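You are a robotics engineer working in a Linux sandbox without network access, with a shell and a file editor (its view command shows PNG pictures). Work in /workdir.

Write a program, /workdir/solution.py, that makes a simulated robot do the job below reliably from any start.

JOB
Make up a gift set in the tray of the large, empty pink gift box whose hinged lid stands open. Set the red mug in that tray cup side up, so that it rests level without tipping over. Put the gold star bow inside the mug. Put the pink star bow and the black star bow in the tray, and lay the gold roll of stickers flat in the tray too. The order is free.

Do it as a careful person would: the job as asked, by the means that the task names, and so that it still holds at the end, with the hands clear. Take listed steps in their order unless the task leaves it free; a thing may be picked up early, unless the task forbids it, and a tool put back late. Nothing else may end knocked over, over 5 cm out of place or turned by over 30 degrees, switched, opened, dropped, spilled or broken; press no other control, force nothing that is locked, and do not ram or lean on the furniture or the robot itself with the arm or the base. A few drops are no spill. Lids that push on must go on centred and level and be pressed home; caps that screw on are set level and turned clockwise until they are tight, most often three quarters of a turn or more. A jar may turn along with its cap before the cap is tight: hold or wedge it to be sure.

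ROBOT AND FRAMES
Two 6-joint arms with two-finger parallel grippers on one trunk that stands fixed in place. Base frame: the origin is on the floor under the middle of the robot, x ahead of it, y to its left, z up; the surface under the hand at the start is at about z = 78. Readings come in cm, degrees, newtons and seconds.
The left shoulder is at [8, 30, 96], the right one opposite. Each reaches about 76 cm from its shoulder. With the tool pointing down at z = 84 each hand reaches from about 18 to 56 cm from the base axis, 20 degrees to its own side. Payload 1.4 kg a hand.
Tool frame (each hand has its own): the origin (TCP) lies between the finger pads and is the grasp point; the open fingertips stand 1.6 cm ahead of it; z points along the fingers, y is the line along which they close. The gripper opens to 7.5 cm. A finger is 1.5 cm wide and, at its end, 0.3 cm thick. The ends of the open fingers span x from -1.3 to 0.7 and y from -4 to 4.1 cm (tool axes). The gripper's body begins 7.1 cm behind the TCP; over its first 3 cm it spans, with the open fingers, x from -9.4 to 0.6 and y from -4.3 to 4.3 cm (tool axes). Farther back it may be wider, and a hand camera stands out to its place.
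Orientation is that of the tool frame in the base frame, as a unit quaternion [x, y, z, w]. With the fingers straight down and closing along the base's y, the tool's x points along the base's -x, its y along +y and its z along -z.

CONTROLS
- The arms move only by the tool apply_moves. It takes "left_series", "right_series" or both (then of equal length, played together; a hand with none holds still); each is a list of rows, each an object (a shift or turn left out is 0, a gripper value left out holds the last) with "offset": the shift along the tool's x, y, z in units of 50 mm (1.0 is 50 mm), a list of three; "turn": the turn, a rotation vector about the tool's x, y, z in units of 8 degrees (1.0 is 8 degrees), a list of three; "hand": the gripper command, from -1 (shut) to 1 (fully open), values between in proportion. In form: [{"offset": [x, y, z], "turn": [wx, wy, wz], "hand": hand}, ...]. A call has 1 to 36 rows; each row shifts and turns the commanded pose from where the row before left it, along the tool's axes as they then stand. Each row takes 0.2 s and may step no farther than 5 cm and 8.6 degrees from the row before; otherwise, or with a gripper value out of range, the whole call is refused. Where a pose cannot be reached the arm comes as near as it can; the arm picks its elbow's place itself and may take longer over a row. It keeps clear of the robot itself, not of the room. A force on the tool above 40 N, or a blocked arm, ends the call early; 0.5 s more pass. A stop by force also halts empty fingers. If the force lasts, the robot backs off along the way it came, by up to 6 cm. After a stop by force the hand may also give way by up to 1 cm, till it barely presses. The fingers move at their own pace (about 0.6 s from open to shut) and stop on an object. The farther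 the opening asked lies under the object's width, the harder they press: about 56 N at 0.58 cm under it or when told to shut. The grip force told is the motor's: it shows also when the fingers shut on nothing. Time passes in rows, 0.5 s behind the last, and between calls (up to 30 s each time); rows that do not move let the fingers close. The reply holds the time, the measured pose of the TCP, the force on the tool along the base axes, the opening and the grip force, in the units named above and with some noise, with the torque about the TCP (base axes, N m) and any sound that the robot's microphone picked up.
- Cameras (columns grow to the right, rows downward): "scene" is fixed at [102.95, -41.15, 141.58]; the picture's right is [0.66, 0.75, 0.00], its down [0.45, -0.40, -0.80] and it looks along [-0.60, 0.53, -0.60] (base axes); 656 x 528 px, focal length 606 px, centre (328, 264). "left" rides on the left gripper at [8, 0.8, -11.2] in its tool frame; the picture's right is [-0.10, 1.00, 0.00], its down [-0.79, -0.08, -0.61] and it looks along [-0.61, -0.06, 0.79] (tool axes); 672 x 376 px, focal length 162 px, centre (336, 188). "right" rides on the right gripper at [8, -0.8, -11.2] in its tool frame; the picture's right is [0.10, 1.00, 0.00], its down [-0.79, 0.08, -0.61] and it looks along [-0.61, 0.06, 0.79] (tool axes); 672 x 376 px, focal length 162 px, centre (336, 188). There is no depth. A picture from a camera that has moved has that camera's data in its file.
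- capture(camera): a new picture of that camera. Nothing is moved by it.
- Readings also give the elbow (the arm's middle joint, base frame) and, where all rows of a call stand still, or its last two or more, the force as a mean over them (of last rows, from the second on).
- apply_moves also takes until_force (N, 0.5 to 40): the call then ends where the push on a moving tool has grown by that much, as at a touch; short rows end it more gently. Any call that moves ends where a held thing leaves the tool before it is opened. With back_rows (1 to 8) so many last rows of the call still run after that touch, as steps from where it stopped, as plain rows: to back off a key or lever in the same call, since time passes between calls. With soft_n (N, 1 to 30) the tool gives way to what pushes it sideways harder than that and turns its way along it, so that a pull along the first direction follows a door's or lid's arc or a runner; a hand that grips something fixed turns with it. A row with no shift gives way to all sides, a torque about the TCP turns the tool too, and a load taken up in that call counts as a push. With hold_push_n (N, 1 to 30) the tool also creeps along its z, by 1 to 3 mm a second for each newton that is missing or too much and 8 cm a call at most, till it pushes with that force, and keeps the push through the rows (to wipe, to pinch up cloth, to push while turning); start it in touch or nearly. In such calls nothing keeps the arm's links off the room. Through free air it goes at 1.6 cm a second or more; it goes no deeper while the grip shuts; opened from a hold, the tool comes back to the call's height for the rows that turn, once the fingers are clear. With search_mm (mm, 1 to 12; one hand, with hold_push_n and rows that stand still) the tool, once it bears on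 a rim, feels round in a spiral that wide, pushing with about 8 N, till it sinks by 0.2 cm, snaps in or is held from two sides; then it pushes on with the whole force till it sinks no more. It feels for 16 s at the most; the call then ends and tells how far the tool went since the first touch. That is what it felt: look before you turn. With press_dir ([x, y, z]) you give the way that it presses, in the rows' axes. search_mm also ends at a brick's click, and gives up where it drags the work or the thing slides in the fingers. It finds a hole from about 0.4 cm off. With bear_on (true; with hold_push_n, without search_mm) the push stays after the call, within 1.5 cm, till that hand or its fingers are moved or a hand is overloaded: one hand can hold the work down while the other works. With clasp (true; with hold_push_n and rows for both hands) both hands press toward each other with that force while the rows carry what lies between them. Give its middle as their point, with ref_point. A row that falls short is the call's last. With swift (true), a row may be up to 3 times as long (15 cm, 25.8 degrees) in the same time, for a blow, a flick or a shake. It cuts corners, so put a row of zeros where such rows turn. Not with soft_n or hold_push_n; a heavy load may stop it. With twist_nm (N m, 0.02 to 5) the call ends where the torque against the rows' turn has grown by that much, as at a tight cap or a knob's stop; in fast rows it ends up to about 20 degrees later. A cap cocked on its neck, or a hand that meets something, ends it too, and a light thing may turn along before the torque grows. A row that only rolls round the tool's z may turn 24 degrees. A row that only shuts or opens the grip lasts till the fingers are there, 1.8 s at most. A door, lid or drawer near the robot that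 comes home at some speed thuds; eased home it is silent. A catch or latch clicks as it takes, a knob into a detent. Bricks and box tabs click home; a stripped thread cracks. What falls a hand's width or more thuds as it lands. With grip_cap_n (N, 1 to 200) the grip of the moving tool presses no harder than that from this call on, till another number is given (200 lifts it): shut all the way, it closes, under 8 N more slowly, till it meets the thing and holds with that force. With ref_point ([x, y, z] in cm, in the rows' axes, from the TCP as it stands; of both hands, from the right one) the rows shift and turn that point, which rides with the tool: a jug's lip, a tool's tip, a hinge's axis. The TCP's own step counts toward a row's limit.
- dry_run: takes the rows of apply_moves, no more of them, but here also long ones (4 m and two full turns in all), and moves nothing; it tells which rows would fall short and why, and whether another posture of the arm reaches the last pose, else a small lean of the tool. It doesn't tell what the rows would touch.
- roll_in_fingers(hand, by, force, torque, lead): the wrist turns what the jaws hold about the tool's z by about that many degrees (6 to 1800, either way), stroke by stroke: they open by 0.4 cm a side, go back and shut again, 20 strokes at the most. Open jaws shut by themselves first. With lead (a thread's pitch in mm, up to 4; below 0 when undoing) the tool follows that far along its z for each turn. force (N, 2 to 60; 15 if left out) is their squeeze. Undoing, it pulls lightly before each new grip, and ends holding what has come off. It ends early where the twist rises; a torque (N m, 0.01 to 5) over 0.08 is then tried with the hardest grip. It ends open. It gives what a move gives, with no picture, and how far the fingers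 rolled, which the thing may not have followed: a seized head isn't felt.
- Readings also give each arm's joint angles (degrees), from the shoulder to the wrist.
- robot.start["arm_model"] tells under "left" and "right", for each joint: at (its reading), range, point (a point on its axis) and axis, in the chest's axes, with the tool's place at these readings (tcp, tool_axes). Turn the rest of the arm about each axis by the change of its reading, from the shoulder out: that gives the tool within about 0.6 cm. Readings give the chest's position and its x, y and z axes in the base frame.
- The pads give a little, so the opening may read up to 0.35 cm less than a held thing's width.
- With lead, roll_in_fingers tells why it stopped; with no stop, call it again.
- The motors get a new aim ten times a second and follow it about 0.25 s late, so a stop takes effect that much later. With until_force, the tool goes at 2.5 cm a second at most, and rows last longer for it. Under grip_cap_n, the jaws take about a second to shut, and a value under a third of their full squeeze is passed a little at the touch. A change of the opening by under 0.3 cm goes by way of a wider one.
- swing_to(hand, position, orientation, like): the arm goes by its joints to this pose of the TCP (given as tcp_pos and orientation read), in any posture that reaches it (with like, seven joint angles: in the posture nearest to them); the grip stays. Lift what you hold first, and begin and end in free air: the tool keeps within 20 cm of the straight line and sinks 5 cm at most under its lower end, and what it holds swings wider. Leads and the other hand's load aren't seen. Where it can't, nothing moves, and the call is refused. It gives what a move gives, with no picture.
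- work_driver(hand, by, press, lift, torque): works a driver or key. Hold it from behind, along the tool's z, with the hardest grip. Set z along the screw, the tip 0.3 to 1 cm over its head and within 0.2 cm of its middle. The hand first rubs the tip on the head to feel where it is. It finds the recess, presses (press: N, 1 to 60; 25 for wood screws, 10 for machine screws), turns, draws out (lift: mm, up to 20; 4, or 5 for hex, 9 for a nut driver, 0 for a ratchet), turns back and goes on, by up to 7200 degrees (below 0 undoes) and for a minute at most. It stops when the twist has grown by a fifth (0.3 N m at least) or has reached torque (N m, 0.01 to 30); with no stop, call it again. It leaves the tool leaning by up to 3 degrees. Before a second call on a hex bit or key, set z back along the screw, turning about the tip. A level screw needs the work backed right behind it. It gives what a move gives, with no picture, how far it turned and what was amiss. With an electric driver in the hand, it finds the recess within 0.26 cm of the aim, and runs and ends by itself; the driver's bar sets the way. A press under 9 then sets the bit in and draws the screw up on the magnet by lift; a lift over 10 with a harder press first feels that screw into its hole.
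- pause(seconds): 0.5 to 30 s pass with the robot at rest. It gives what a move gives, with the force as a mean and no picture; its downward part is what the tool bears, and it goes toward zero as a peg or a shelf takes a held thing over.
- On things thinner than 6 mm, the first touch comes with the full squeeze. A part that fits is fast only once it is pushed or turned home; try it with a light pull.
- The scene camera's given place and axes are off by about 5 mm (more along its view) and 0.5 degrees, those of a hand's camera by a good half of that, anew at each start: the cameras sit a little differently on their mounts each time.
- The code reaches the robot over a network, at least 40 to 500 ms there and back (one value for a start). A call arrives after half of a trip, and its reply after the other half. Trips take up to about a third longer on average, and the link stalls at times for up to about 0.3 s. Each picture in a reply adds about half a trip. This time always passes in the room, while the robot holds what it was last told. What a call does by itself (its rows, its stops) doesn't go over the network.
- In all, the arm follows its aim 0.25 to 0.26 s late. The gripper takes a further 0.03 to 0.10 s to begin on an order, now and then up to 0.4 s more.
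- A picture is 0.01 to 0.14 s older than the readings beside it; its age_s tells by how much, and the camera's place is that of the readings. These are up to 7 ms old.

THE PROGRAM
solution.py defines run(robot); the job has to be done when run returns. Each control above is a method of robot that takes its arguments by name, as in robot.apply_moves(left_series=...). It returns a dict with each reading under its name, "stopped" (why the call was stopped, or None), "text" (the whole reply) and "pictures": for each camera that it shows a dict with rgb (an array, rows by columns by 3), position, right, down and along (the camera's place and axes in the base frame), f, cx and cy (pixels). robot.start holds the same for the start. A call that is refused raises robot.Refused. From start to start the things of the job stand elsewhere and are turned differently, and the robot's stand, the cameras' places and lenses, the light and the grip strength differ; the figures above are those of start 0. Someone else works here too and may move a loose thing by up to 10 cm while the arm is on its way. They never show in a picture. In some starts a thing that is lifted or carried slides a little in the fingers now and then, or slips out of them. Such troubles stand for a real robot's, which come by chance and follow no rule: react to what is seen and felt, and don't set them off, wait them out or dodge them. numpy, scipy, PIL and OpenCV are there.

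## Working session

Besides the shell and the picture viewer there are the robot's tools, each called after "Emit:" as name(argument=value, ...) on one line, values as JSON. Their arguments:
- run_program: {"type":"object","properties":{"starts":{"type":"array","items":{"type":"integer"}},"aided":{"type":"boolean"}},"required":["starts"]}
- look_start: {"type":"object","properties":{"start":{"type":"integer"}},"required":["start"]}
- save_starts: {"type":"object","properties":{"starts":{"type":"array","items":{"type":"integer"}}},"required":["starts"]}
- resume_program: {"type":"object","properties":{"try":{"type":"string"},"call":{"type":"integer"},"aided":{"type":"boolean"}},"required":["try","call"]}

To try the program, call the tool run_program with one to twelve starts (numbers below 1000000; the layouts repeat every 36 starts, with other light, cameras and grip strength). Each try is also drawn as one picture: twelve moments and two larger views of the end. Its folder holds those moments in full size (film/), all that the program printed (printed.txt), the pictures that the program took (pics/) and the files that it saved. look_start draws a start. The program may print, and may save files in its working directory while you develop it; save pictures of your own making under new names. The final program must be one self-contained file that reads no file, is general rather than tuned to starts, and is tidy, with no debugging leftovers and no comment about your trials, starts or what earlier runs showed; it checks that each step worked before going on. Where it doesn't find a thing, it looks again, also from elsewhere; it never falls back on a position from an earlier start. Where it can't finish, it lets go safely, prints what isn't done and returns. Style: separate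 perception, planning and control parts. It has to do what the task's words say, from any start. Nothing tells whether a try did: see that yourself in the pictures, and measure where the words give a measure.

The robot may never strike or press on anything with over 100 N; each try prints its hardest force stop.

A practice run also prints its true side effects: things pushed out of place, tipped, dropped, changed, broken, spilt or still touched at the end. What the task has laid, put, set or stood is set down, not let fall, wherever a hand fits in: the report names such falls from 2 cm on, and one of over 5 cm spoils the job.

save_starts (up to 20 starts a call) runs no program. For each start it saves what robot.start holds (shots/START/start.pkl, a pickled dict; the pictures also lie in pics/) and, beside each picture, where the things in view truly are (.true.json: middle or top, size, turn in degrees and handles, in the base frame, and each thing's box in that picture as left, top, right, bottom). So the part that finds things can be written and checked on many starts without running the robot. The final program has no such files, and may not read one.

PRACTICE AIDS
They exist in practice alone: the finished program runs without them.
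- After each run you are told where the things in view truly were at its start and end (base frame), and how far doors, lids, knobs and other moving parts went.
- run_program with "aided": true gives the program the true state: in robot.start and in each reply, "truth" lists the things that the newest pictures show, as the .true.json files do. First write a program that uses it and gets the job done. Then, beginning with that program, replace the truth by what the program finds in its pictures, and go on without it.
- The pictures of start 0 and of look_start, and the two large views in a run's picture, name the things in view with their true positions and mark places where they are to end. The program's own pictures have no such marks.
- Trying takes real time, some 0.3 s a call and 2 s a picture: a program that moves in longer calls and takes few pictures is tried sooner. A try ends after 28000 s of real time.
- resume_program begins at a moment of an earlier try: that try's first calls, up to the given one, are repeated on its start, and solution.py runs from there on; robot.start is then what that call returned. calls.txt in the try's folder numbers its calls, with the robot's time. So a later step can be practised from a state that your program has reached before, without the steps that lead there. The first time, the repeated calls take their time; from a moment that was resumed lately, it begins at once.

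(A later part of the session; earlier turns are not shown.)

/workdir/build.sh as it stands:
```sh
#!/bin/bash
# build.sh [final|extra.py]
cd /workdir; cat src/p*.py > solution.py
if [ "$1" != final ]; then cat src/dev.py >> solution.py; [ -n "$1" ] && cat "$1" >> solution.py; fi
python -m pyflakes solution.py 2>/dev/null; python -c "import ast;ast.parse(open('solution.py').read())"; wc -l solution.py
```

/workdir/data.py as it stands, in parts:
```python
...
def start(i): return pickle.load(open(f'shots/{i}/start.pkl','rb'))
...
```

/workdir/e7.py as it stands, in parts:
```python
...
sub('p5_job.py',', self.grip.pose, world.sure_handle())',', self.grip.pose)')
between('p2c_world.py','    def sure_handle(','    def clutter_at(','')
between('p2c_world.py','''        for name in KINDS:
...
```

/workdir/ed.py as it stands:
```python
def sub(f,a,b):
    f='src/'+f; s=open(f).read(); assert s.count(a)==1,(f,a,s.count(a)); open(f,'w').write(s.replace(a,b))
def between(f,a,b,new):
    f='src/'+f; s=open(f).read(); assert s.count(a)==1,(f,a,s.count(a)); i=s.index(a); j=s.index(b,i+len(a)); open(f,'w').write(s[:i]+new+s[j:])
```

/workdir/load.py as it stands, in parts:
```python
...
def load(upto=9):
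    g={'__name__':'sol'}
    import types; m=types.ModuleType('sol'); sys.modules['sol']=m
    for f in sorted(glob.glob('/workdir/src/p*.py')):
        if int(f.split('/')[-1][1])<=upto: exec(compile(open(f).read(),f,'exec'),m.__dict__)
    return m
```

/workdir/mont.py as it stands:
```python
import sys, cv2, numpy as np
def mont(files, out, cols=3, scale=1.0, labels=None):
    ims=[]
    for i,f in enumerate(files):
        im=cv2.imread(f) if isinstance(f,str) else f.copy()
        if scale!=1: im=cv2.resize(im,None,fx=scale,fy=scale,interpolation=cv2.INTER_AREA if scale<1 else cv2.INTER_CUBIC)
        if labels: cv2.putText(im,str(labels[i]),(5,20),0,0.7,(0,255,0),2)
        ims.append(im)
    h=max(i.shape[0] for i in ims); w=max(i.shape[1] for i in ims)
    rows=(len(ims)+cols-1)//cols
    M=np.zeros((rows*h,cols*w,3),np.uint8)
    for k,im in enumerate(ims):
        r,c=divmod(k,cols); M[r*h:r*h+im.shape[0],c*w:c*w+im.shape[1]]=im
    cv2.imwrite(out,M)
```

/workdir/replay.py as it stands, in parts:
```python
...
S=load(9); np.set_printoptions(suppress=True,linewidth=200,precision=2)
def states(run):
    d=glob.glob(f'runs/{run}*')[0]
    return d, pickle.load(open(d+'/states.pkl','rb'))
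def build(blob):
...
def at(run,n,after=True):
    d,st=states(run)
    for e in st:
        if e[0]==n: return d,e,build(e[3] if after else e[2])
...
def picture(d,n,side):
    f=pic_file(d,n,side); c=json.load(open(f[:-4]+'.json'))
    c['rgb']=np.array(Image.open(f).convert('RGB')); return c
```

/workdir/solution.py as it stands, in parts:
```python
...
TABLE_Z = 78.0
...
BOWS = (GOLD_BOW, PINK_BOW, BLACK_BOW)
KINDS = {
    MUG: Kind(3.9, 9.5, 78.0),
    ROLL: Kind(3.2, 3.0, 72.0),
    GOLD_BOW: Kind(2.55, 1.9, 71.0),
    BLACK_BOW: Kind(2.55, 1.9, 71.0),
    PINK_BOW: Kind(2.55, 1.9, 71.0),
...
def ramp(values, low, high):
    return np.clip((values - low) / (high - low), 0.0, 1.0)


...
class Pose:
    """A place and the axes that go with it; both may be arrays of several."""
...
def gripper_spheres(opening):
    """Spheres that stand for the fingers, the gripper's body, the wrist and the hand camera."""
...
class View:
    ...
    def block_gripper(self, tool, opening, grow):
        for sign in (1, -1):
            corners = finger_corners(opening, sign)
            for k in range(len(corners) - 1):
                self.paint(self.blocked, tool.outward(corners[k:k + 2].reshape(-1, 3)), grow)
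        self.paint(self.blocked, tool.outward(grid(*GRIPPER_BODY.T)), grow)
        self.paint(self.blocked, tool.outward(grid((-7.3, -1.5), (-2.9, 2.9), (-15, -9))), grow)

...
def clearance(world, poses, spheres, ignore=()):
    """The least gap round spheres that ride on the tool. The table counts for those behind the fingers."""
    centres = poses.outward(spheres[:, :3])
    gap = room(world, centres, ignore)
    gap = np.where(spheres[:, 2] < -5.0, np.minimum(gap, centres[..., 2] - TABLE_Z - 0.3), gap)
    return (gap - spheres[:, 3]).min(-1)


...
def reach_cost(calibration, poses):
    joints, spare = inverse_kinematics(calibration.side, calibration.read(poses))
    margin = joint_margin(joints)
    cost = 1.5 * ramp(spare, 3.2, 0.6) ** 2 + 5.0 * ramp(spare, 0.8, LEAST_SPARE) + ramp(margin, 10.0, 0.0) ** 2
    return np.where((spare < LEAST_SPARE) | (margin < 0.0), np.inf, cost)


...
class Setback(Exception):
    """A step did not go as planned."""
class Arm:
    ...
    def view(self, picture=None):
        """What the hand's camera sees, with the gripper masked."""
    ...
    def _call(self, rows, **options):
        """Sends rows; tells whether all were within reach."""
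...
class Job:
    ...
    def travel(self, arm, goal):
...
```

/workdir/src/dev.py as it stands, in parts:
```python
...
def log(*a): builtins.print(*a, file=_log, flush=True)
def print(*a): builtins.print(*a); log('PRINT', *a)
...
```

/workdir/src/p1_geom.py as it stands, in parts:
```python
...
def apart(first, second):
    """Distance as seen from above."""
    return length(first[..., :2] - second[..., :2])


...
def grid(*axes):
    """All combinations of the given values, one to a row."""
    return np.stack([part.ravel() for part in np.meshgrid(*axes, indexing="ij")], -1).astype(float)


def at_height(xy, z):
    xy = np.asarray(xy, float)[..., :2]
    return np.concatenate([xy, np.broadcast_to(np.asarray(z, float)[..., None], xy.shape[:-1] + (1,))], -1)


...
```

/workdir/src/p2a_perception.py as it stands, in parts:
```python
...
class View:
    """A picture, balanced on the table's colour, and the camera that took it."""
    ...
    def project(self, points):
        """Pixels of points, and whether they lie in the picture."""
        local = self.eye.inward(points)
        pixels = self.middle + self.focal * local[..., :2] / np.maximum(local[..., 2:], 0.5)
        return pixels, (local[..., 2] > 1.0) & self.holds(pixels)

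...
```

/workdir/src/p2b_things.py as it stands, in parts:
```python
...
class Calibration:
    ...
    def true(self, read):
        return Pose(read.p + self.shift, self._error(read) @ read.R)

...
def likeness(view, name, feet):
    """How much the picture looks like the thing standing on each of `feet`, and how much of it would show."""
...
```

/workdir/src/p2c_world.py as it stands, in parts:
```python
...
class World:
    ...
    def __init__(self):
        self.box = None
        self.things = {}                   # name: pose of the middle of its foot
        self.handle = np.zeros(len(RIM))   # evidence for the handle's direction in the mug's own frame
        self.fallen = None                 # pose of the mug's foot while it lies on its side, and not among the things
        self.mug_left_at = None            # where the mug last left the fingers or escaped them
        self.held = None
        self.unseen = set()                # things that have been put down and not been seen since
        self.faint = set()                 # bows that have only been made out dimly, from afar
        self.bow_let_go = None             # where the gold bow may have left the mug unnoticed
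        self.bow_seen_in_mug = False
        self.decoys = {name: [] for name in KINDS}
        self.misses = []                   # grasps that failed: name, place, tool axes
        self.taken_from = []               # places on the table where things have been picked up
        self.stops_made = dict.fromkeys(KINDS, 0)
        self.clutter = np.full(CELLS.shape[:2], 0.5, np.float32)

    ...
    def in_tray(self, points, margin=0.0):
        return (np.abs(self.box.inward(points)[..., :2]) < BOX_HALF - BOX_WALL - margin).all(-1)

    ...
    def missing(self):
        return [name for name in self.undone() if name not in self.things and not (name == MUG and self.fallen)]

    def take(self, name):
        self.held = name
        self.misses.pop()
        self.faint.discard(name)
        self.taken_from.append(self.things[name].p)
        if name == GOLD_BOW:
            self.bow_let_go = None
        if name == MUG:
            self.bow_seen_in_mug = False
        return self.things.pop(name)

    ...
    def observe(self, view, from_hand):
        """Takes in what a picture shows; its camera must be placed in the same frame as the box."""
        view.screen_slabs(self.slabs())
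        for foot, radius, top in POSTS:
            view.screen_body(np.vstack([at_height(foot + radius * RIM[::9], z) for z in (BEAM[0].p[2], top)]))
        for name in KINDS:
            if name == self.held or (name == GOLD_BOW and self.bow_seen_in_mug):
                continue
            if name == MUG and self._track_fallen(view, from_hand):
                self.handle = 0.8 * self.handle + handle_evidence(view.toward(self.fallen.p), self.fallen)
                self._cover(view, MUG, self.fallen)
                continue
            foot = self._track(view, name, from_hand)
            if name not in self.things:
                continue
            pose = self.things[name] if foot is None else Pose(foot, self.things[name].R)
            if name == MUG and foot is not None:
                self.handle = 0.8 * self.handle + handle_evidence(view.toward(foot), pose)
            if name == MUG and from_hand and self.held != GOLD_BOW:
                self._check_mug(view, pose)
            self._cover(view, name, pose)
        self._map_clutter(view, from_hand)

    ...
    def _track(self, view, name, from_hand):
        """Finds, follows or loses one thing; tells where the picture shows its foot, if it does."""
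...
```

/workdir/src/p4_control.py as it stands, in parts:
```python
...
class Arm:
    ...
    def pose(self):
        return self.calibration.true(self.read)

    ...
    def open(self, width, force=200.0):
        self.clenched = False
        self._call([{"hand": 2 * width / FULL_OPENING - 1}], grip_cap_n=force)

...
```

```bash
cd /workdir && cat > t_765.py <<'EOF'
from replay import *
import cv2
from mont import mont
fs=[]
for n in (287,292,304,307,310,313,316,319,200,205):
    d,e,(W,A,g)=at('047_start765',n); side=e[1]; pic=picture(d,n,side); v=S.View(pic)
    if side!='scene': v.eye=A[side].pose@A[side].calibration.mount
    P=np.array([57.4,34,78.0]); px,ok=v.project(P[None]+S.UP)
    print(n,side,px,ok,S.apart(P,v.eye.p).round(1), S.likeness(v,S.GOLD_BOW,P[None]+S.at_height(S.grid(np.arange(-3,3.1),np.arange(-3,3.1)),0))[0].max().round(2))
    if ok[0]:
        x,y=px[0].astype(int); im=np.pad(pic['rgb'],((40,40),(40,40),(0,0)))[y:y+80,x:x+80]
        Image.fromarray(cv2.resize(im,None,fx=4,fy=4,interpolation=cv2.INTER_CUBIC)).save(f'v/o{n}.png'); fs.append(f'v/o{n}.png')
mont(fs,'v/a.png',4,1.0)
EOF
python3 t_765.py; grep -n "def likeness" -A45 src/p2b_things.py; grep -n "def fit_bow" -A30 src/p2b_things.py; grep -n "member" src/p2a_perception.py
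```

```text
287 scene [[376.23 150.04]] [ True] 95.0 0.52
292 scene [[376.23 150.04]] [ True] 95.0 0.51
304 left [[413.29 192.29]] [ True] 31.0 0.47
307 left [[624.11  58.5 ]] [ True] 43.3 0.45
310 left [[282.08 200.51]] [ True] 31.6 0.27
313 left [[441.64  95.94]] [ True] 21.1 0.46
316 left [[1221.5  -457.34]] [False] 43.9 0.0
319 left [[242.97 108.56]] [ True] 21.2 0.44
200 left [[624.19 -73.65]] [False] 21.5 0.0
205 left [[ 792.65 -583.6 ]] [False] 11.1 0.0
107:def likeness(view, name, feet):
108-    """How much the picture looks like the thing standing on each of `feet`, and how much of it would show."""
109-    kind = KINDS[name]
110-
111-    def mean_over(image, pixels):
112-        seen = view.clear(pixels) & (view.sample(view.screen, pixels) > apart(feet, view.eye.p)[:, None])
113-        return (view.sample(image, pixels) * seen).sum(1) / np.maximum(seen.sum(1), 1), seen.mean(1)
114-
115-    def top(radius):
116-        return view.project(feet[:, None] + at_height(radius * RIM[::6], kind.height))[0]
117-
118-    middles, ways = silhouettes(view, name, feet)
119-    inside = middles + np.hstack([0.4 * ways[:, ::2], 0.75 * ways])
120-    if name == MUG:
121-        wall = grid(np.arange(-60, 61, 20), (1.5, 3.0, 4.5, 6.0))
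122-        facing = heading(bearing(view.eye.p - feet)[:, None] + wall[:, 0])
123-        inside = view.project(feet[:, None] + at_height(kind.radius * facing, wall[:, 1]))[0]
124-    outside = middles + np.hstack([1.35 * ways, 1.7 * ways])
125-    within, shown = mean_over(view.member[name], inside)
126-    around = np.sort(view.sample(view.member[name], outside), 1)
127-    score = within - 2.0 * around[:, :-6 if name == MUG else -3].mean(1)
128-    if name == MUG:
129-        steepness = (view.eye.p[2] - feet[:, 2] - kind.height) / apart(feet, view.eye.p)
130-        score -= mean_over(view.member[MUG], top(2.6))[0] * ramp(steepness, 0.1, 0.3)
131-    elif name == ROLL:
132-        hole = mean_over(view.light, top(0.5))[0] / np.maximum(mean_over(view.light, top(2.3))[0], 0.01)
133-        score *= 0.5 + 0.5 * ramp(hole, 0.85, 0.65)
134-    ground, framed = mean_over(view.ground, outside)
135-    if name in BOWS:
136-        score *= ramp(ground, 0.35, 0.6)
137-    shown = np.minimum(shown, 1.5 * framed) * (length(ways).min(1) > 2.5)
138-    return score * ramp(shown, 0.25, 0.6), shown
139-
140-
141-def fit_bow(view, name, foot, height_doubt):
142-    """The place near `foot` where a bow's outline best parts its colour from the ground, and how well it does.
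143-
144-    Where the camera's height is in doubt, the bow's size in the picture has a say in how far away it is.
145-    """
146-    member, half = view.member[name] - 0.5, UP * KINDS[name].height / 2
147-    if name == BLACK_BOW and height_doubt:   # its shadow is dark too, but less so against the ground round it
148-        middles, ways = silhouettes(view, name, foot[None])
149-        around = np.percentile(view.sample(view.light, middles + np.hstack([1.4 * ways, 1.7 * ways])), 65)
150-        member = np.minimum(member, ramp(view.light / around, 0.6, 0.35) - 0.5)
151-    rings = RIBBON_SIZE[name] * np.linspace(0.7, 1.3, 6)
152-    sight = foot + half - view.eye.p
141:def fit_bow(view, name, foot, height_doubt):
142-    """The place near `foot` where a bow's outline best parts its colour from the ground, and how well it does.
143-
144-    Where the camera's height is in doubt, the bow's size in the picture has a say in how far away it is.
145-    """
146-    member, half = view.member[name] - 0.5, UP * KINDS[name].height / 2
147-    if name == BLACK_BOW and height_doubt:   # its shadow is dark too, but less so against the ground round it
148-        middles, ways = silhouettes(view, name, foot[None])
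149-        around = np.percentile(view.sample(view.light, middles + np.hstack([1.4 * ways, 1.7 * ways])), 65)
150-        member = np.minimum(member, ramp(view.light / around, 0.6, 0.35) - 0.5)
151-    rings = RIBBON_SIZE[name] * np.linspace(0.7, 1.3, 6)
152-    sight = foot + half - view.eye.p
153-    drop = sight[2]
154-    for reach, stretch in ((1.3, 0.2), (0.5, 0.1)):
155-        across = unit(np.cross(sight, UP))
156-        steps = np.linspace(-reach, reach, 9)
157-        trials = grid(steps, steps, np.linspace(-stretch, stretch, 7) if height_doubt else [0.0])
158-        sights = (sight + trials[:, :2] @ [across, unit(np.cross(across, sight))]) * np.exp(trials[:, 2:])
159-        middles, ways = silhouettes(view, name, view.eye.p + sights - half)
160-        pixels = middles + np.hstack([ring * ways for ring in rings])
161-        signs = np.repeat([1, 1, 1, -1, -1, -1], ways.shape[1])
162-        score = (view.sample(member, pixels) * view.clear(pixels) * signs).mean(1)
163-        weight = np.exp((score - score.max()) / 0.012)
164-        sight = weight @ sights / weight.sum()
165-    trust = height_doubt ** 2 / (height_doubt ** 2 + (0.035 * drop) ** 2)
166-    return view.eye.p + sight * (trust + (1 - trust) * drop / sight[2]) - half, score.max()
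167-
168-
169-def hull_outline(view, points, keep):
170-    """Those of a convex body's points that bound its picture, and the outward normals there."""
171-    pixels = view.project(points)[0]
54:        self.member = {
```

View /workdir/v/a.png

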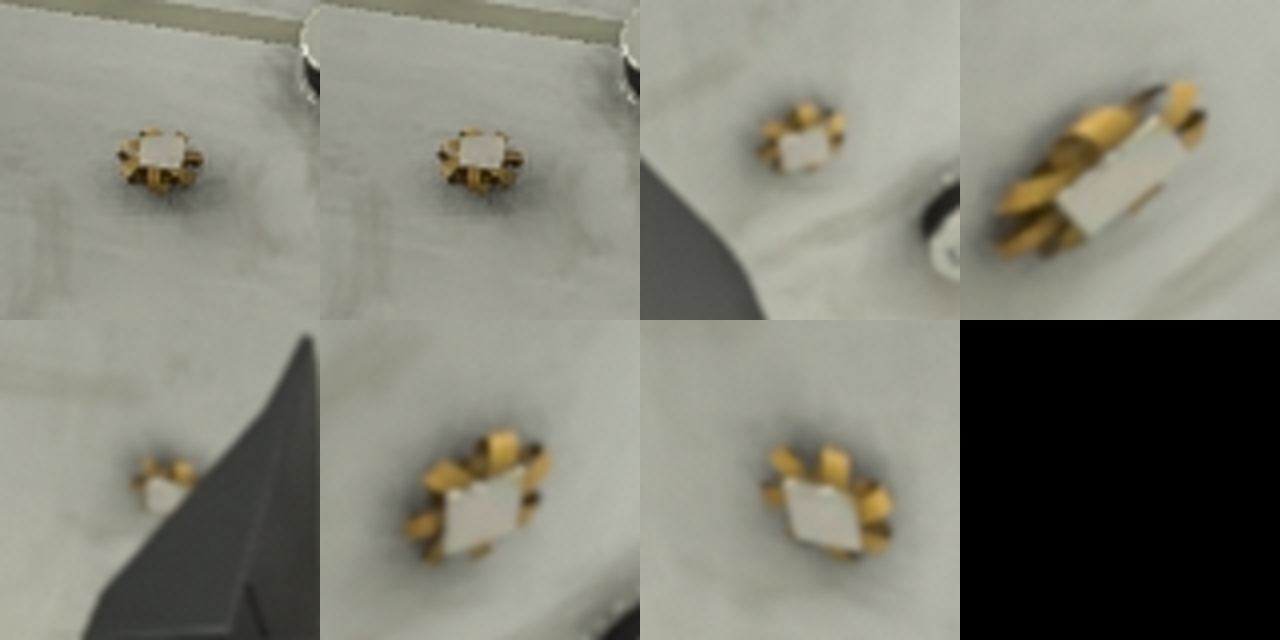

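```bash
cd /workdir && for r in 03 04; do grep -h "PRINT Setback" runs/${r}*/log.txt; done | sed -E 's/stopped in row [0-9]+ \([a-z]+ hand\)://; s/the (left|right) arm/arm/' | cut -c1-110 | sort | uniq -c | sort -rn; ls -d runs/03* runs/04* | wc -l; python3 - <<'EOF'
import glob,re,pickle
import numpy as np
for d in sorted(glob.glob('/workdir/runs/0[234]*')):
    try: st=pickle.load(open(d+'/states.pkl','rb'))
    except Exception as e: continue
    seen=set()
    for n,side,b,a,T in st:
        if not T: continue
        mug=[t for t in T if t['name']=='mug']
        for t in T:
            if t['name'] in('star bow','seal sticker roll') and t.get('tilt',0)>45 and t['centre'][2]<82:
                inm=mug and np.hypot(*(np.array(t['centre'][:2])-mug[0]['centre'][:2]))<4.5
                k=(t['name'],'inmug' if inm else 'free',t['tilt']//20*20)
                if k not in seen: seen.add(k)
    if any(k[1]=='free' for k in seen): print(d.split('/')[-1],sorted(seen))
EOF
```

```text
     17 PRINT Setback: the fingers did not get the red mug
     16 PRINT Setback: injected drop
     14 PRINT Setback: the gold star bow is not where it was
     12 PRINT Setback: the black star bow is not where it was
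      7 PRINT Setback: the pink star bow is not where it was
      5 PRINT Setback: the red mug met something on its way down
      5 PRINT Setback: arm was stopped:  the held thing left the tool; the commanded pose is now the measured one
      4 PRINT Setback: the red mug slipped out
      4 PRINT Setback: the gold roll of stickers is not where it was
      4 PRINT Setback: the black star bow needs another grasp
      3 PRINT Setback: no place for the red mug
      2 PRINT Setback: the red mug is not where it was
      2 PRINT Setback: the fingers met something over the red mug
      1 PRINT Setback: the red mug has slid in the fingers
      1 PRINT Setback: the pink star bow needs another grasp
      1 PRINT Setback: the fingers did not get the pink star bow
      1 PRINT Setback: the fingers did not get the gold star bow
      1 PRINT Setback: arm was stopped:  the force on the tool passed its limit at 40 N (the readings are from after t
152
027_start147 [('seal sticker roll', 'free', 160), ('seal sticker roll', 'free', 180), ('star bow', 'inmug', 80)]
033_start267 [('star bow', 'free', 80), ('star bow', 'inmug', 120), ('star bow', 'inmug', 180)]
047_start765 [('star bow', 'free', 80), ('star bow', 'free', 180)]
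```

```bash
cd /workdir && sed -n 1,135p src/p2a_perception.py; sed -n 85,106p src/p2b_things.py; grep -n "def gold_in_mug" -A28 src/p2b_things.py;  grep -n "def held_pose" -A34 src/p2b_things.py
```

```text
# ======================================================================================
# Perception
# ======================================================================================

WORK_AREA = (np.arange(10.0, 95.0), np.arange(-80.0, 75.0))
FAR = 500.0
CUBE = grid((-1, 1), (-1, 1), (-1, 1))
BALL = np.vstack([CUBE / np.sqrt(3), np.eye(3), -np.eye(3)]) * 1.1


def blur(image, sigma):
    return cv2.GaussianBlur(image, (0, 0), sigma)


def corner_strength(image):
    """The slope in the direction where there is least of it: high in crumpled ribbon, low along edges."""
    across, down = cv2.Sobel(image, -1, 1, 0) / 8, cv2.Sobel(image, -1, 0, 1) / 8
    a, b, c = (blur(product, 2.0) for product in (across * across, across * down, down * down))
    return np.sqrt(np.maximum((a + c) / 2 - np.hypot((a - c) / 2, b), 0.0))


def camera_pose(picture):
    axes = np.column_stack([picture["right"], picture["down"], picture["along"]])
    return Pose(np.array(picture["position"], float), Rotation.from_matrix(axes).as_matrix())


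class View:
    """A picture, balanced on the table's colour, and the camera that took it."""

    def __init__(self, picture):
        self.eye = camera_pose(picture)
        self.focal = float(picture["f"])
        self.middle = np.array([picture["cx"], picture["cy"]], float) - 0.5
        rgb = blur(np.asarray(picture["rgb"], np.float32), 0.6) + 4.0
        self.size = np.array(rgb.shape[1::-1])
        self.blocked = np.zeros(rgb.shape[:2], np.float32)     # by the robot's hands and arms
        self.screen = np.full(rgb.shape[:2], FAR, np.float32)  # level distance to the first known body
        self.height_doubt = 0.8                                # how far off the camera's height may be
        self.reach = 48.0                                      # within which a hand's camera places things well

        red, green, blue = np.moveaxis(np.float32(rgb / self._table_colour(rgb)), -1, 0)
        self.light = green
        self.redness, self.yellowness = np.log(red / green), np.log(green / blue)
        self.ruffled = ramp(corner_strength(np.log(green)), 0.02, 0.05)
        lit = ramp(red, 0.12, 0.2)
        scarlet = ramp(self.redness - 0.5 * np.abs(self.yellowness), 0.22, 0.4) * lit
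        golden = ramp(self.yellowness, 0.12, 0.28) * ramp(self.redness - self.yellowness, 0.1, -0.03) * lit
        rose = ramp(self.redness, 0.04, 0.11) * ramp(self.redness - self.yellowness, 0.0, 0.04) * (1 - scarlet) * lit
        dim = ramp(blur(red, 2.0), 0.45, 0.3)
        self.ground = ramp(red, 0.3, 0.42) * ramp(self.yellowness, 0.4, 0.25)
        # How much each pixel looks like a part of each thing.
        self.member = {
            MUG: scarlet * ramp(self.yellowness, -0.02, 0.05),
            ROLL: golden,
            GOLD_BOW: blur(golden, 0.8) * self.ruffled,
            PINK_BOW: blur(rose, 0.8) * (1 - dim) * self.ruffled,
            BLACK_BOW: ramp(np.maximum(red, green), 0.6, 0.4) * ramp(blur(red, 2.5), 0.6, 0.45)
            * (1 - blur(np.maximum(golden, scarlet), 1.5)) * self.ruffled,
        }
        vivid = cv2.dilate(np.maximum(ramp(self.redness, 0.4, 0.6), ramp(self.yellowness, 0.25, 0.5)), np.ones((3, 3)))
        self.rosy = np.clip(self.redness, -0.05, 0.3) * ramp(red, 0.3, 0.45) * (1 - vivid)
        # Maps that are linear in the colour, so that a step in them lies on the true edge.
        shade = blur(red, 3.0) + 0.1
        burnt = ramp(rgb[..., 0], 244.0, 256.0)   # in a bright picture the box loses its colour
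        pink = np.clip(red - green - 0.5 * np.maximum(green - blue - 0.15, 0), -0.05, 0.35)
        self.tone = {
            MUG: (red - 1.4 * green) / shade,
            ROLL: (green - 1.3 * blue) / shade,
            BOX: (np.maximum(pink, 0.22 * burnt - 0.05)
                  * (1 - cv2.dilate(ramp(self.redness, 0.45, 0.65) * lit, np.ones((5, 5))))),
        }

    def _table_colour(self, rgb):
        pixels, seen = self.project(at_height(grid(*WORK_AREA), TABLE_Z))
        colours = rgb[tuple(np.rint(pixels[seen]).astype(int).T[::-1])] if seen.sum() > 50 else rgb.reshape(-1, 3)
        cast = np.log(colours[:, 0] / colours[:, 1])
        plain = colours.max(1) < 1.3 * colours.min(1)
        plain &= colours[:, 1] > 0.55 * np.percentile(colours[:, 1], 90)
        if plain.sum() < 20:
            return np.median(colours, 0)
        return np.median(colours[plain & (cast <= np.percentile(cast[plain], 50))], 0)

    def project(self, points):
        """Pixels of points, and whether they lie in the picture."""
        local = self.eye.inward(points)
        pixels = self.middle + self.focal * local[..., :2] / np.maximum(local[..., 2:], 0.5)
        return pixels, (local[..., 2] > 1.0) & self.holds(pixels)

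    def holds(self, pixels):
        return ((pixels >= 1) & (pixels <= self.size - 2)).all(-1)

    def rays(self, pixels):
        return at_height((pixels - self.middle) / self.focal, 1.0) @ self.eye.R.T

    @staticmethod
    def sample(image, pixels):
        flat = np.asarray(pixels, np.float32).reshape(-1, 2)
        padded = np.resize(flat, (len(flat) // 1024 + 1, 1024, 2))
        values = cv2.remap(image, padded, None, cv2.INTER_LINEAR, borderMode=cv2.BORDER_REPLICATE)
        return values.ravel()[:len(flat)].reshape(np.shape(pixels)[:-1])

    def clear(self, pixels):
        return self.holds(pixels) & (self.sample(self.blocked, pixels) < 0.2)

    def paint(self, mask, corners, grow=0):
        """Marks the picture of a convex body in a mask."""
        if self.eye.inward(corners)[:, 2].min() > 0.7:
            hull = cv2.convexHull(np.rint(self.project(corners)[0]).astype(np.int32))
            cv2.fillConvexPoly(mask, hull, 1.0)
            if grow:
                cv2.polylines(mask, [hull], True, 1.0, 2 * grow)

    def block_gripper(self, tool, opening, grow):
        for sign in (1, -1):
            corners = finger_corners(opening, sign)
            for k in range(len(corners) - 1):
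                self.paint(self.blocked, tool.outward(corners[k:k + 2].reshape(-1, 3)), grow)
        self.paint(self.blocked, tool.outward(grid(*GRIPPER_BODY.T)), grow)
        self.paint(self.blocked, tool.outward(grid((-7.3, -1.5), (-2.9, 2.9), (-15, -9))), grow)

    def screen_slabs(self, slabs):
        rays = self.rays(grid(*(np.arange(0.5, size, 2) for size in self.size[::-1]))[:, ::-1])
        depth = np.minimum(np.min([slab_depth(self.eye.p, rays, frame, half) for frame, half in slabs], 0), FAR)
        distance = np.where(self.eye.p[2] + depth * rays[:, 2] > TABLE_Z, depth * length(rays[:, :2]), FAR)
        distance = cv2.resize(np.float32(distance).reshape(self.size[::-1] // 2), tuple(self.size),
                              interpolation=cv2.INTER_NEAREST)
        self.screen = np.minimum(self.screen, cv2.erode(distance, np.ones((5, 5))))

    def screen_body(self, corners):
        mask = np.zeros_like(self.screen)
        self.paint(mask, corners, 2)
        self.screen = np.minimum(self.screen, np.where(mask > 0, np.float32(apart(corners, self.eye.p).min()), FAR))

def handle_points(bearings):
    """Points along the mug's handle, for handles that point to these bearings."""
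    return heading(bearings)[..., None, :] * HANDLE[:, :1] + HANDLE[:, 1:] * UP


def silhouettes(view, name, feet):
    """Pixels of the middles of things that stand on `feet`, and the ways from there to their outlines."""
    kind = KINDS[name]
    middles = feet + UP * kind.height / 2
    sight = unit(middles - view.eye.p)
    across = unit(np.cross(sight, UP))
    normals = (np.cos(SIGHT_ANGLES)[:, None] * np.cross(across, sight)[:, None]
               + np.sin(SIGHT_ANGLES)[:, None] * across[:, None])
    half = np.array([kind.radius, kind.radius, kind.height / 2])
    if name in BOWS:
        outline = half * unit(normals * half)
    else:
        outline = half * at_height(unit(normals[..., :2]), 2 * ramp(normals[..., 2], -0.2, 0.2) - 1)
    pixels = view.project(middles)[0][:, None]
    return pixels, view.project(middles[:, None] + outline)[0] - pixels


235:def gold_in_mug(view, mug):
236-    """Whether gold ribbon lies on the mug's dark floor (None if the picture cannot tell)."""
237-    points = mug.outward(np.vstack([at_height(radius * RIM[::3], 2.2) for radius in (0.8, 1.5, 2.2)]))
238-    sight = view.eye.p - points
239-    mouth = points + sight * (KINDS[MUG].height - 2.2) / np.maximum(sight[:, 2:], 0.1)
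240-    pixels = view.project(points)[0]
241-    shown = (apart(mouth, mug.p) < KINDS[MUG].radius - 1.0) & view.clear(pixels)
242-    if shown.mean() < 0.25:
243-        return None
244-    gold = view.sample(ramp(view.yellowness, 0.25, 0.45) * view.ruffled, pixels[shown]).mean()
245-    if gold < 0.05 and np.median(view.sample(view.light, pixels[shown])) < 0.35:
246-        return False
247-    return True if gold > 0.3 else None
248-
249-
250-# ---- The mug on its side -------------------------------------------------------------
251-
252-# How red the mug looks by the height over its foot (the glaze fades toward the lip), and across its edge.
253-GLAZE_ALONG = {-0.8: 0.1, -0.25: 0.12, 0.35: 0.9, 0.9: 1.0, 4.0: 1.0, 7.2: 1.0, 7.9: 0.83, 8.4: 0.62, 8.9: 0.38,
254-               9.3: 0.22, 10.0: 0.08}
255-GLAZE_ACROSS = {3.1: 0.95, 3.6: 0.8, 4.05: 0.15, 4.5: 0.05}
256-# Marks on the mug: share of the way round to its edge, distance from its axis, height, redness.
257-GLAZE = np.array([(share, KINDS[MUG].radius, *mark) for share in np.linspace(-0.6, 0.6, 5)
258-                  for mark in GLAZE_ALONG.items()]
259-                 + [(share, radius, height, red) for share in (-1, 1) for height in (1.8, 3.4, 5.0, 6.6)
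260-                    for radius, red in GLAZE_ACROSS.items()])
261-GLAZE_MIDDLE = 4.4
262-
263-
207:def held_pose(view, name, tool, held, handle_bearings):
208-    """Where a held thing now sits in the tool frame; it is masked in the view afterwards.
209-
210-    The mug can slide and swing between the pads, which shows best at its foot.
211-    """
212-    foot = None
213-    if name == MUG:
214-        for handle in handle_points(handle_bearings)[:, :, None] + grid(*[(-0.6, 0.6)] * 3):
215-            view.paint(view.blocked, (tool @ held).outward(handle.reshape(-1, 3)), 2)
216-        foot = fit_cylinder(view, name, tool @ held, (5.0, 5.0, 0.01, 0.8, 0.8, 0.6))
217-    if foot is not None:
218-        foot = np.where([True, False, True], tool.inward(foot), held.p)
219-        if length(foot - held.p) > 0.7:
220-            swing = bearing((foot - GRIP_POINT)[::-2]) - bearing((held.p - GRIP_POINT)[::-2])
221-            held = Pose(foot, turn(1, swing) @ held.R)
222-    view.paint(view.blocked, (tool @ held).outward(body_points(name)), 6)
223-    return held
224-
225-
226-def handle_evidence(view, mug):
227-    """For each direction of RIM in the mug's own frame, how much the picture speaks for a handle there."""
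228-    body = np.zeros_like(view.blocked)
229-    view.paint(body, mug.outward(body_points(MUG)), 2)
230-    pixels = view.project(mug.outward(handle_points(bearing(RIM)).reshape(-1, 3)))[0].reshape(len(RIM), -1, 2)
231-    red = view.sample(cv2.dilate(view.member[MUG], np.ones((2, 2))), pixels)
232-    return ((2 * red - 1) * view.clear(pixels) * (view.sample(body, pixels) < 0.1)).sum(1)
233-
234-
235-def gold_in_mug(view, mug):
236-    """Whether gold ribbon lies on the mug's dark floor (None if the picture cannot tell)."""
237-    points = mug.outward(np.vstack([at_height(radius * RIM[::3], 2.2) for radius in (0.8, 1.5, 2.2)]))
238-    sight = view.eye.p - points
239-    mouth = points + sight * (KINDS[MUG].height - 2.2) / np.maximum(sight[:, 2:], 0.1)
240-    pixels = view.project(points)[0]
241-    shown = (apart(mouth, mug.p) < KINDS[MUG].radius - 1.0) & view.clear(pixels)
```

```bash
cd /workdir && cat > e9.py <<'EOF'
from ed import sub, between
sub('p2b_things.py','''def fit_bow(view, name, foot, height_doubt):''','''def count_in_card(view, name):
    """Lets the pale card that covers the middle of an overturned bow count as a part of it."""
    ribbon = cv2.morphologyEx(np.uint8(view.member[name] > 0.5), cv2.MORPH_CLOSE, np.ones((9, 9)))
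    hulls = np.zeros_like(view.screen)
    for outline in cv2.findContours(ribbon, cv2.RETR_EXTERNAL, cv2.CHAIN_APPROX_SIMPLE)[0]:
        rays = view.rays(outline[:, 0])
        places = rays * (TABLE_Z + 1.0 - view.eye.p[2]) / np.minimum(rays[:, 2:], -0.01)
        if np.ptp(places, axis=0).max() < 4.0 * KINDS[name].radius:
            cv2.fillConvexPoly(hulls, cv2.convexHull(outline), 1.0)
    view.member[name] = np.maximum(view.member[name], hulls * ramp(view.light, 0.55, 0.75))


def fit_bow(view, name, foot, height_doubt):''')
sub('p2c_world.py','''        self.bow_let_go = None             # where''','''        self.handled = set()               # things that have been in the fingers
        self.strayed = set()               # bows that have gone missing since, and may lie upside down
        self.bow_let_go = None             # where''')
sub('p2c_world.py','''        self.faint.discard(name)
        self.taken_from''','''        self.faint.discard(name)
        self.handled.add(name)
        self.taken_from''')
sub('p2c_world.py','''            foot = self._track(view, name, from_hand)
''','''            if name in BOWS and name in self.handled and name in self.missing():
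                self.strayed.add(name)
            if name in self.strayed:
                count_in_card(view, name)
            foot = self._track(view, name, from_hand)
''')
EOF
python3 e9.py && cat > x_flip.py <<'EOF'

# experiment: each bow is dropped, overturned, once
_done = set()
_set0 = Job.set_down
def _set1(job, arm, goal, wish):
    g = job.grip
    if g.name not in BOWS or g.name in _done: return _set0(job, arm, goal, wish)
    _done.add(g.name); rng = np.random.default_rng(len(_done) + int(job.robot.start['pictures']['scene']['rgb'][::37, ::41].sum()))
    n = 20000
    R = Rotation.random(n, random_state=1).as_matrix()
    P = at_height(job.world.taken_from[-1][:2] + rng.uniform(-5, 5, (n, 2)), rng.uniform(88, 92, n))
    poses = Pose(P, R); up = (R @ g.pose.R[:, 2])[:, 2]
    cost = reach_cost(arm.calibration, poses) + 6 * up + 10 * (R[:, 2, 2] > 0.05) + 10 * job.world.in_tray(P, -5.0)
    k = np.argsort(cost)[:200]; k = k[clearance(job.world, poses[k], gripper_spheres(7.5)) > 2.0][0]
    held, job.world.held = job.world.held, None
    back = arm.calibration.true(arm.aim)
    job.travel(arm, poses[k]); job.world.held = held
    log('PRINT INJECT', g.name, arm.pose.p, up[k])
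    arm._call([{'hand': 1.0}, {}, {}, {}])
    job.world.held = None; grip, job.grip = job.grip, None
    job.travel(arm, back); job.world.held, job.grip = held, grip
    arm._call([{'hand': -1.0}], grip_cap_n=200.0); arm._call([{}] * 4)
    raise Setback('injected drop')
Job.set_down = _set1
EOF
sed -i 's/o += f" {t\[.name.\]\[:4\]}/&/' src/dev.py
cat > t_765b.py <<'EOF'
from replay import *
for n in (287,292,304,307,310,313,319):
    d,e,(W,A,g)=at('047_start765',n,False); side=e[1]; pic=picture(d,n,side); v=S.View(pic)
    W2,A2,_=build(e[3])
    if side!='scene': v.eye=A2[side].pose@A2[side].calibration.mount; v.block_gripper(A2[side].pose,A2[side].opening,2)
    W.handled={S.GOLD_BOW}
    W.observe(v,side!='scene')
    P=np.array([57.4,34,78.0])
    print(n,side,S.likeness(v,S.GOLD_BOW,P[None]+S.at_height(S.grid(np.arange(-3,3.1),np.arange(-3,3.1)),0))[0].max().round(2), W.things.get(S.GOLD_BOW) and W.things[S.GOLD_BOW].p)
EOF
python3 t_765b.py; ./build.sh && cat x_flip.py >> solution.py
```

```text
287 scene 0.0 [57.2  33.78 78.  ]
292 scene 0.0 [57.25 33.76 78.  ]
304 left 0.0 [57.08 34.63 75.98]
307 left 0.0 [57.03 33.33 78.  ]
310 left 0.35 None
313 left 0.0 [58.13 33.93 77.68]
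319 left 0.0 [58.39 34.88 77.07]
2481 solution.py
```

Emit:
run_program(starts=[702,713,734,745], aided=true)

```text
start 702: the program ran to its end; ended at 802 s after 421 calls; force stops 0; side effects: bow on the floor; picture: runs/048_start702/film.png
truly, at the start (base frame, cm): mug middle [53.2, 22.7, 82.7], turned 118.0 degrees; pink large magnetic gift box tray top [67.0, -14.0, 78.2], turned -92.0 degrees; star bow middle [28.0, 27.6, 78.9], turned 4.0 degrees; star bow middle [47.3, 10.4, 78.9], turned -66.0 degrees; star bow middle [27.5, 17.8, 78.9], turned -111.0 degrees; seal sticker roll middle [32.2, -25.3, 79.5], turned 107.0 degrees; cord offcut middle [36.9, -32.0, 78.2]; black rag middle [37.4, -8.0, 78.2]; ribbon spool middle [58.0, 54.0, 79.4], turned -164.0 degrees; large magnetic gift box middle [67.0, -14.0, 81.5], turned -92.0 degrees; gold magnetic gift box ribbon tab middle [75.8, 20.0, 79.3], turned to 0.0 degrees (shut -150.0, open 150.0); pink sliding gift box ribbon tab middle [78.4, 44.0, 80.3], turned to -0.0 degrees (shut -150.0, open 150.0); gold magnetic gift box lid middle [80.8, 20.0, 82.9], turned to -0.0 degrees (shut 0.0, open 125.0); sliding gift box middle [56.0, 70.0, 80.2], turned -180.0 degrees; magnetic gift box middle [82.0, 20.0, 80.5], turned -90.0 degrees
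truly, at the end (base frame, cm): mug middle [62.1, -2.0, 83.0], turned 27.0 degrees; pink large magnetic gift box tray top [67.0, -14.0, 78.2], turned -92.0 degrees; star bow middle [60.8, -2.6, 79.9], turned 108.0 degrees; star bow middle [73.4, -23.4, 79.2], turned -106.0 degrees; seal sticker roll middle [63.0, -13.8, 79.8], turned 114.0 degrees; cord offcut middle [36.9, -32.0, 78.2]; ribbon spool middle [58.0, 54.0, 79.4], turned -164.0 degrees; sliding gift box middle [56.0, 70.0, 80.2], turned -180.0 degrees; pink magnetic gift box ribbon tab middle [68.3, 68.0, 79.6], turned to 0.0 degrees (shut -150.0, open 150.0); smoothing block middle [56.0, 87.0, 79.1], turned -100.0 degrees
truly, parts that move: gold magnetic gift box ribbon tab turns from -150 (shut) to 150 (open) degrees: 0 at the start, 0 to 0 on the way, 0 at the end; pink sliding gift box ribbon tab turns from -150 (shut) to 150 (open) degrees: -0 at the start, -0 to -0 on the way, -0 at the end; gold magnetic gift box lid turns from 0 (shut) to 125 (open) degrees: -0 at the start, -0 to -0 on the way, -0 at the end; pink magnetic gift box ribbon tab turns from -150 (shut) to 150 (open) degrees: 0 at the start, 0 to 0 on the way, 0 at the end; pink magnetic gift box lid turns from 0 (shut) to 125 (open) degrees: -0 at the start, -0 to -0 on the way, -0 at the end; pink sliding gift box drawer slides from 0 (shut) to 100 (open) mm: -0 at the start, -0 to -0 on the way, -0 at the end; pink large magnetic gift box lid turns from 0 (shut) to 125 (open) degrees: 125 at the start, 125 to 125 on the way, 125 at the end; pink large magnetic gift box ribbon tab turns from -150 (shut) to 150 (open) degrees: -124.6 at the start, -124.6 to -124.6 on the way, -124.6 at the end
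Setback: injected drop
Setback: no free way for the right hand
Setback: injected drop
Setback: the black star bow is not where it was
Setback: the black star bow is not where it was
Not done: black star bow

start 713: the program ran to its end; ended at 624 s after 324 calls; force stops 0; side effects: none; picture: runs/048_start713/film.png
truly, at the start (base frame, cm): mug middle [65.8, 18.1, 82.7], turned 157.0 degrees; pink large magnetic gift box tray top [67.0, -9.0, 78.2], turned -92.0 degrees; star bow middle [38.4, 43.9, 78.9], turned -132.0 degrees; star bow middle [33.4, 15.0, 78.9], turned -86.0 degrees; star bow middle [23.9, 29.3, 78.9], turned 79.0 degrees; seal sticker roll middle [26.4, -23.5, 79.5], turned -172.0 degrees; cord offcut middle [36.9, -27.0, 78.2]; black rag middle [37.4, -3.0, 78.2]; ribbon spool middle [58.0, 59.0, 79.4], turned -164.0 degrees; large magnetic gift box middle [67.0, -9.0, 81.5], turned -92.0 degrees; gold magnetic gift box ribbon tab middle [75.8, 25.0, 79.3], turned to 0.0 degrees (shut -150.0, open 150.0); gold magnetic gift box lid middle [80.8, 25.0, 82.9], turned to -0.0 degrees (shut 0.0, open 125.0); magnetic gift box middle [82.0, 25.0, 80.5], turned -90.0 degrees; pink sliding gift box ribbon tab middle [78.4, 49.0, 80.3], turned to -0.0 degrees (shut -150.0, open 150.0)
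truly, at the end (base frame, cm): mug middle [62.7, 0.8, 83.0], turned 146.0 degrees; pink large magnetic gift box tray top [67.0, -9.0, 78.2], turned -92.0 degrees; star bow middle [64.2, -0.2, 79.9], turned 5.0 degrees; star bow middle [72.8, -18.8, 79.2], turned -57.0 degrees; star bow middle [63.1, -18.5, 79.2], turned -119.0 degrees; seal sticker roll middle [61.6, -8.8, 79.8], turned 111.0 degrees; ribbon spool middle [58.0, 59.0, 79.4], turned -164.0 degrees; sliding gift box middle [56.0, 75.0, 80.2], turned -180.0 degrees; cord offcut middle [36.9, -27.0, 78.2]
truly, parts that move: gold magnetic gift box ribbon tab turns from -150 (shut) to 150 (open) degrees: 0 at the start, 0 to 0 on the way, 0 at the end; gold magnetic gift box lid turns from 0 (shut) to 125 (open) degrees: -0 at the start, -0 to -0 on the way, -0 at the end; pink sliding gift box ribbon tab turns from -150 (shut) to 150 (open) degrees: -0 at the start, -0 to -0 on the way, -0 at the end; pink magnetic gift box ribbon tab turns from -150 (shut) to 150 (open) degrees: 0 at the start, 0 to 0 on the way, 0 at the end; pink sliding gift box drawer slides from 0 (shut) to 100 (open) mm: -0 at the start, -0 to -0 on the way, -0 at the end; pink large magnetic gift box lid turns from 0 (shut) to 125 (open) degrees: 125 at the start, 125 to 125 on the way, 125 at the end; pink large magnetic gift box ribbon tab turns from -150 (shut) to 150 (open) degrees: -124.6 at the start, -124.6 to -124.6 on the way, -124.6 at the end; pink magnetic gift box lid turns from 0 (shut) to 125 (open) degrees: -0 at the start, -0 to -0 on the way, -0 at the end
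Setback: injected drop
Setback: injected drop
Setback: the pink star bow is not where it was
Setback: injected drop
The gift set is made up.

start 734: the program ran to its end; ended at 1417 s after 760 calls; force stops 0; side effects: none; picture: runs/048_start734/film.png
truly, at the start (base frame, cm): mug middle [72.9, 5.5, 82.7], turned 170.0 degrees; pink large magnetic gift box tray top [72.0, -19.0, 78.2], turned -92.0 degrees; star bow middle [49.3, 24.2, 78.9], turned 54.0 degrees; star bow middle [43.1, 13.6, 78.9], turned 102.0 degrees; star bow middle [33.8, 22.5, 78.9], turned -106.0 degrees; seal sticker roll middle [53.4, -40.2, 79.5], turned 17.0 degrees; cord offcut middle [41.9, -37.0, 78.2]; black rag middle [42.4, -13.0, 78.2]; ribbon spool middle [63.0, 49.0, 79.4], turned -164.0 degrees; large magnetic gift box middle [72.0, -19.0, 81.5], turned -92.0 degrees; sliding gift box middle [61.0, 65.0, 80.2], turned -180.0 degrees
truly, at the end (base frame, cm): mug middle [73.2, -24.5, 83.0], turned 59.0 degrees; pink large magnetic gift box tray top [72.0, -19.0, 78.2], turned -92.0 degrees; star bow middle [34.3, 49.6, 80.4], turned 70.0 degrees; star bow middle [64.6, -29.6, 79.2], turned -113.0 degrees; star bow middle [66.7, -18.4, 79.2], turned -2.0 degrees; seal sticker roll middle [68.1, -9.0, 79.8], turned 31.0 degrees; cord offcut middle [41.9, -37.0, 78.2]; sliding gift box middle [61.0, 65.0, 80.2], turned -180.0 degrees; ribbon spool middle [63.0, 49.0, 79.4], turned -164.0 degrees; smoothing block middle [61.0, 82.0, 79.1], turned -100.0 degrees
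truly, parts that move: gold magnetic gift box lid turns from 0 (shut) to 125 (open) degrees: -0 at the start, -0 to -0 on the way, -0 at the end; gold magnetic gift box ribbon tab turns from -150 (shut) to 150 (open) degrees: 0 at the start, 0 to 0 on the way, 0 at the end; pink sliding gift box ribbon tab turns from -150 (shut) to 150 (open) degrees: -0 at the start, -0 to -0 on the way, -0 at the end; pink sliding gift box drawer slides from 0 (shut) to 100 (open) mm: -0 at the start, -0 to -0 on the way, -0 at the end; pink magnetic gift box lid turns from 0 (shut) to 125 (open) degrees: -0 at the start, -0 to -0 on the way, -0 at the end; pink large magnetic gift box lid turns from 0 (shut) to 125 (open) degrees: 125 at the start, 125 to 125 on the way, 125 at the end; pink large magnetic gift box ribbon tab turns from -150 (shut) to 150 (open) degrees: -124.6 at the start, -124.6 to -124.6 on the way, -124.6 at the end; pink magnetic gift box ribbon tab turns from -150 (shut) to 150 (open) degrees: 0 at the start, 0 to 0 on the way, 0 at the end
Setback: injected drop
Setback: injected drop
Setback: the black star bow is not where it was
Setback: the black star bow needs another grasp
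Setback: injected drop
Setback: the black star bow needs another grasp
Setback: the black star bow is not where it was
Setback: the gold star bow is not where it was
Not done: gold star bow

start 745: the program ran to its end; ended at 1376 s after 704 calls; force stops 1, the hardest at 40 N; side effects: bow on the floor; bow is still touched; picture: runs/048_start745/film.png
truly, at the start (base frame, cm): mug middle [57.6, 18.4, 82.7], turned 2.0 degrees; pink large magnetic gift box tray top [67.0, -14.0, 78.2], turned -92.0 degrees; star bow middle [32.4, 34.1, 78.9], turned 40.0 degrees; star bow middle [32.1, 11.8, 78.9], turned -4.0 degrees; star bow middle [23.0, 27.9, 79.0], turned 32.0 degrees; seal sticker roll middle [35.5, -24.1, 79.5], turned -53.0 degrees; cord offcut middle [36.9, -32.0, 78.2]; black rag middle [37.4, -8.0, 78.2]; ribbon spool middle [58.0, 54.0, 79.4], turned -164.0 degrees; large magnetic gift box middle [67.0, -14.0, 81.5], turned -92.0 degrees; gold magnetic gift box ribbon tab middle [75.8, 20.0, 79.3], turned to 0.0 degrees (shut -150.0, open 150.0); pink sliding gift box ribbon tab middle [78.4, 44.0, 80.3], turned to -0.0 degrees (shut -150.0, open 150.0); gold magnetic gift box lid middle [80.8, 20.0, 82.9], turned to -0.0 degrees (shut 0.0, open 125.0); sliding gift box middle [56.0, 70.0, 80.2], turned -180.0 degrees; magnetic gift box middle [82.0, 20.0, 80.5], turned -90.0 degrees
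truly, at the end (base frame, cm): mug middle [62.0, -3.8, 83.0], turned -27.0 degrees; pink large magnetic gift box tray top [67.0, -14.0, 78.2], turned -92.0 degrees; star bow middle [47.3, 67.8, 80.4], turned -122.0 degrees; star bow middle [18.5, 23.4, 79.9], turned 172.0 degrees; seal sticker roll middle [61.3, -14.0, 79.8], turned -49.0 degrees; cord offcut middle [36.9, -32.0, 78.2]; ribbon spool middle [58.0, 54.0, 79.4], turned -164.0 degrees; sliding gift box middle [56.8, 66.8, 80.2], turned -179.0 degrees; pink magnetic gift box ribbon tab middle [68.3, 68.0, 79.6], turned to 0.0 degrees (shut -150.0, open 150.0); smoothing block middle [56.0, 87.0, 79.1], turned -100.0 degrees
truly, parts that move: gold magnetic gift box ribbon tab turns from -150 (shut) to 150 (open) degrees: 0 at the start, 0 to 0 on the way, 0 at the end; pink sliding gift box ribbon tab turns from -150 (shut) to 150 (open) degrees: -0 at the start, -0 to -0 on the way, -0 at the end; gold magnetic gift box lid turns from 0 (shut) to 125 (open) degrees: -0 at the start, -0 to -0 on the way, -0 at the end; pink magnetic gift box ribbon tab turns from -150 (shut) to 150 (open) degrees: 0 at the start, 0 to 0 on the way, 0 at the end; pink sliding gift box drawer slides from 0 (shut) to 100 (open) mm: -0 at the start, -0 to -0 on the way, -0 at the end; pink large magnetic gift box lid turns from 0 (shut) to 125 (open) degrees: 125 at the start, 125 to 125 on the way, 125 at the end; pink magnetic gift box lid turns from 0 (shut) to 125 (open) degrees: -0 at the start, -0 to -0 on the way, -0 at the end; pink large magnetic gift box ribbon tab turns from -150 (shut) to 150 (open) degrees: -124.6 at the start, -124.6 to -124.6 on the way, -124.6 at the end
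Setback: injected drop
Setback: injected drop
Setback: the pink star bow is not where it was
Setback: injected drop
Setback: the black star bow needs another grasp
Setback: the black star bow is not where it was
Setback: the fingers did not get the black star bow
Setback: the gold star bow is not where it was
Setback: the black star bow needs another grasp
Setback: the fingers did not get the black star bow
Setback: the fingers did not get the black star bow
Setback: the left arm was stopped: stopped in row 4 (left hand): the force on the tool passed its limit at 40 N (the readings are from after the stop); the commanded pose is now the measured one
Setback: the fingers met something over the gold star bow
Setback: the fingers met something over the gold star bow
Setback: the black star bow is not where it was
Not done: gold star bow, pink star bow, black star bow
```

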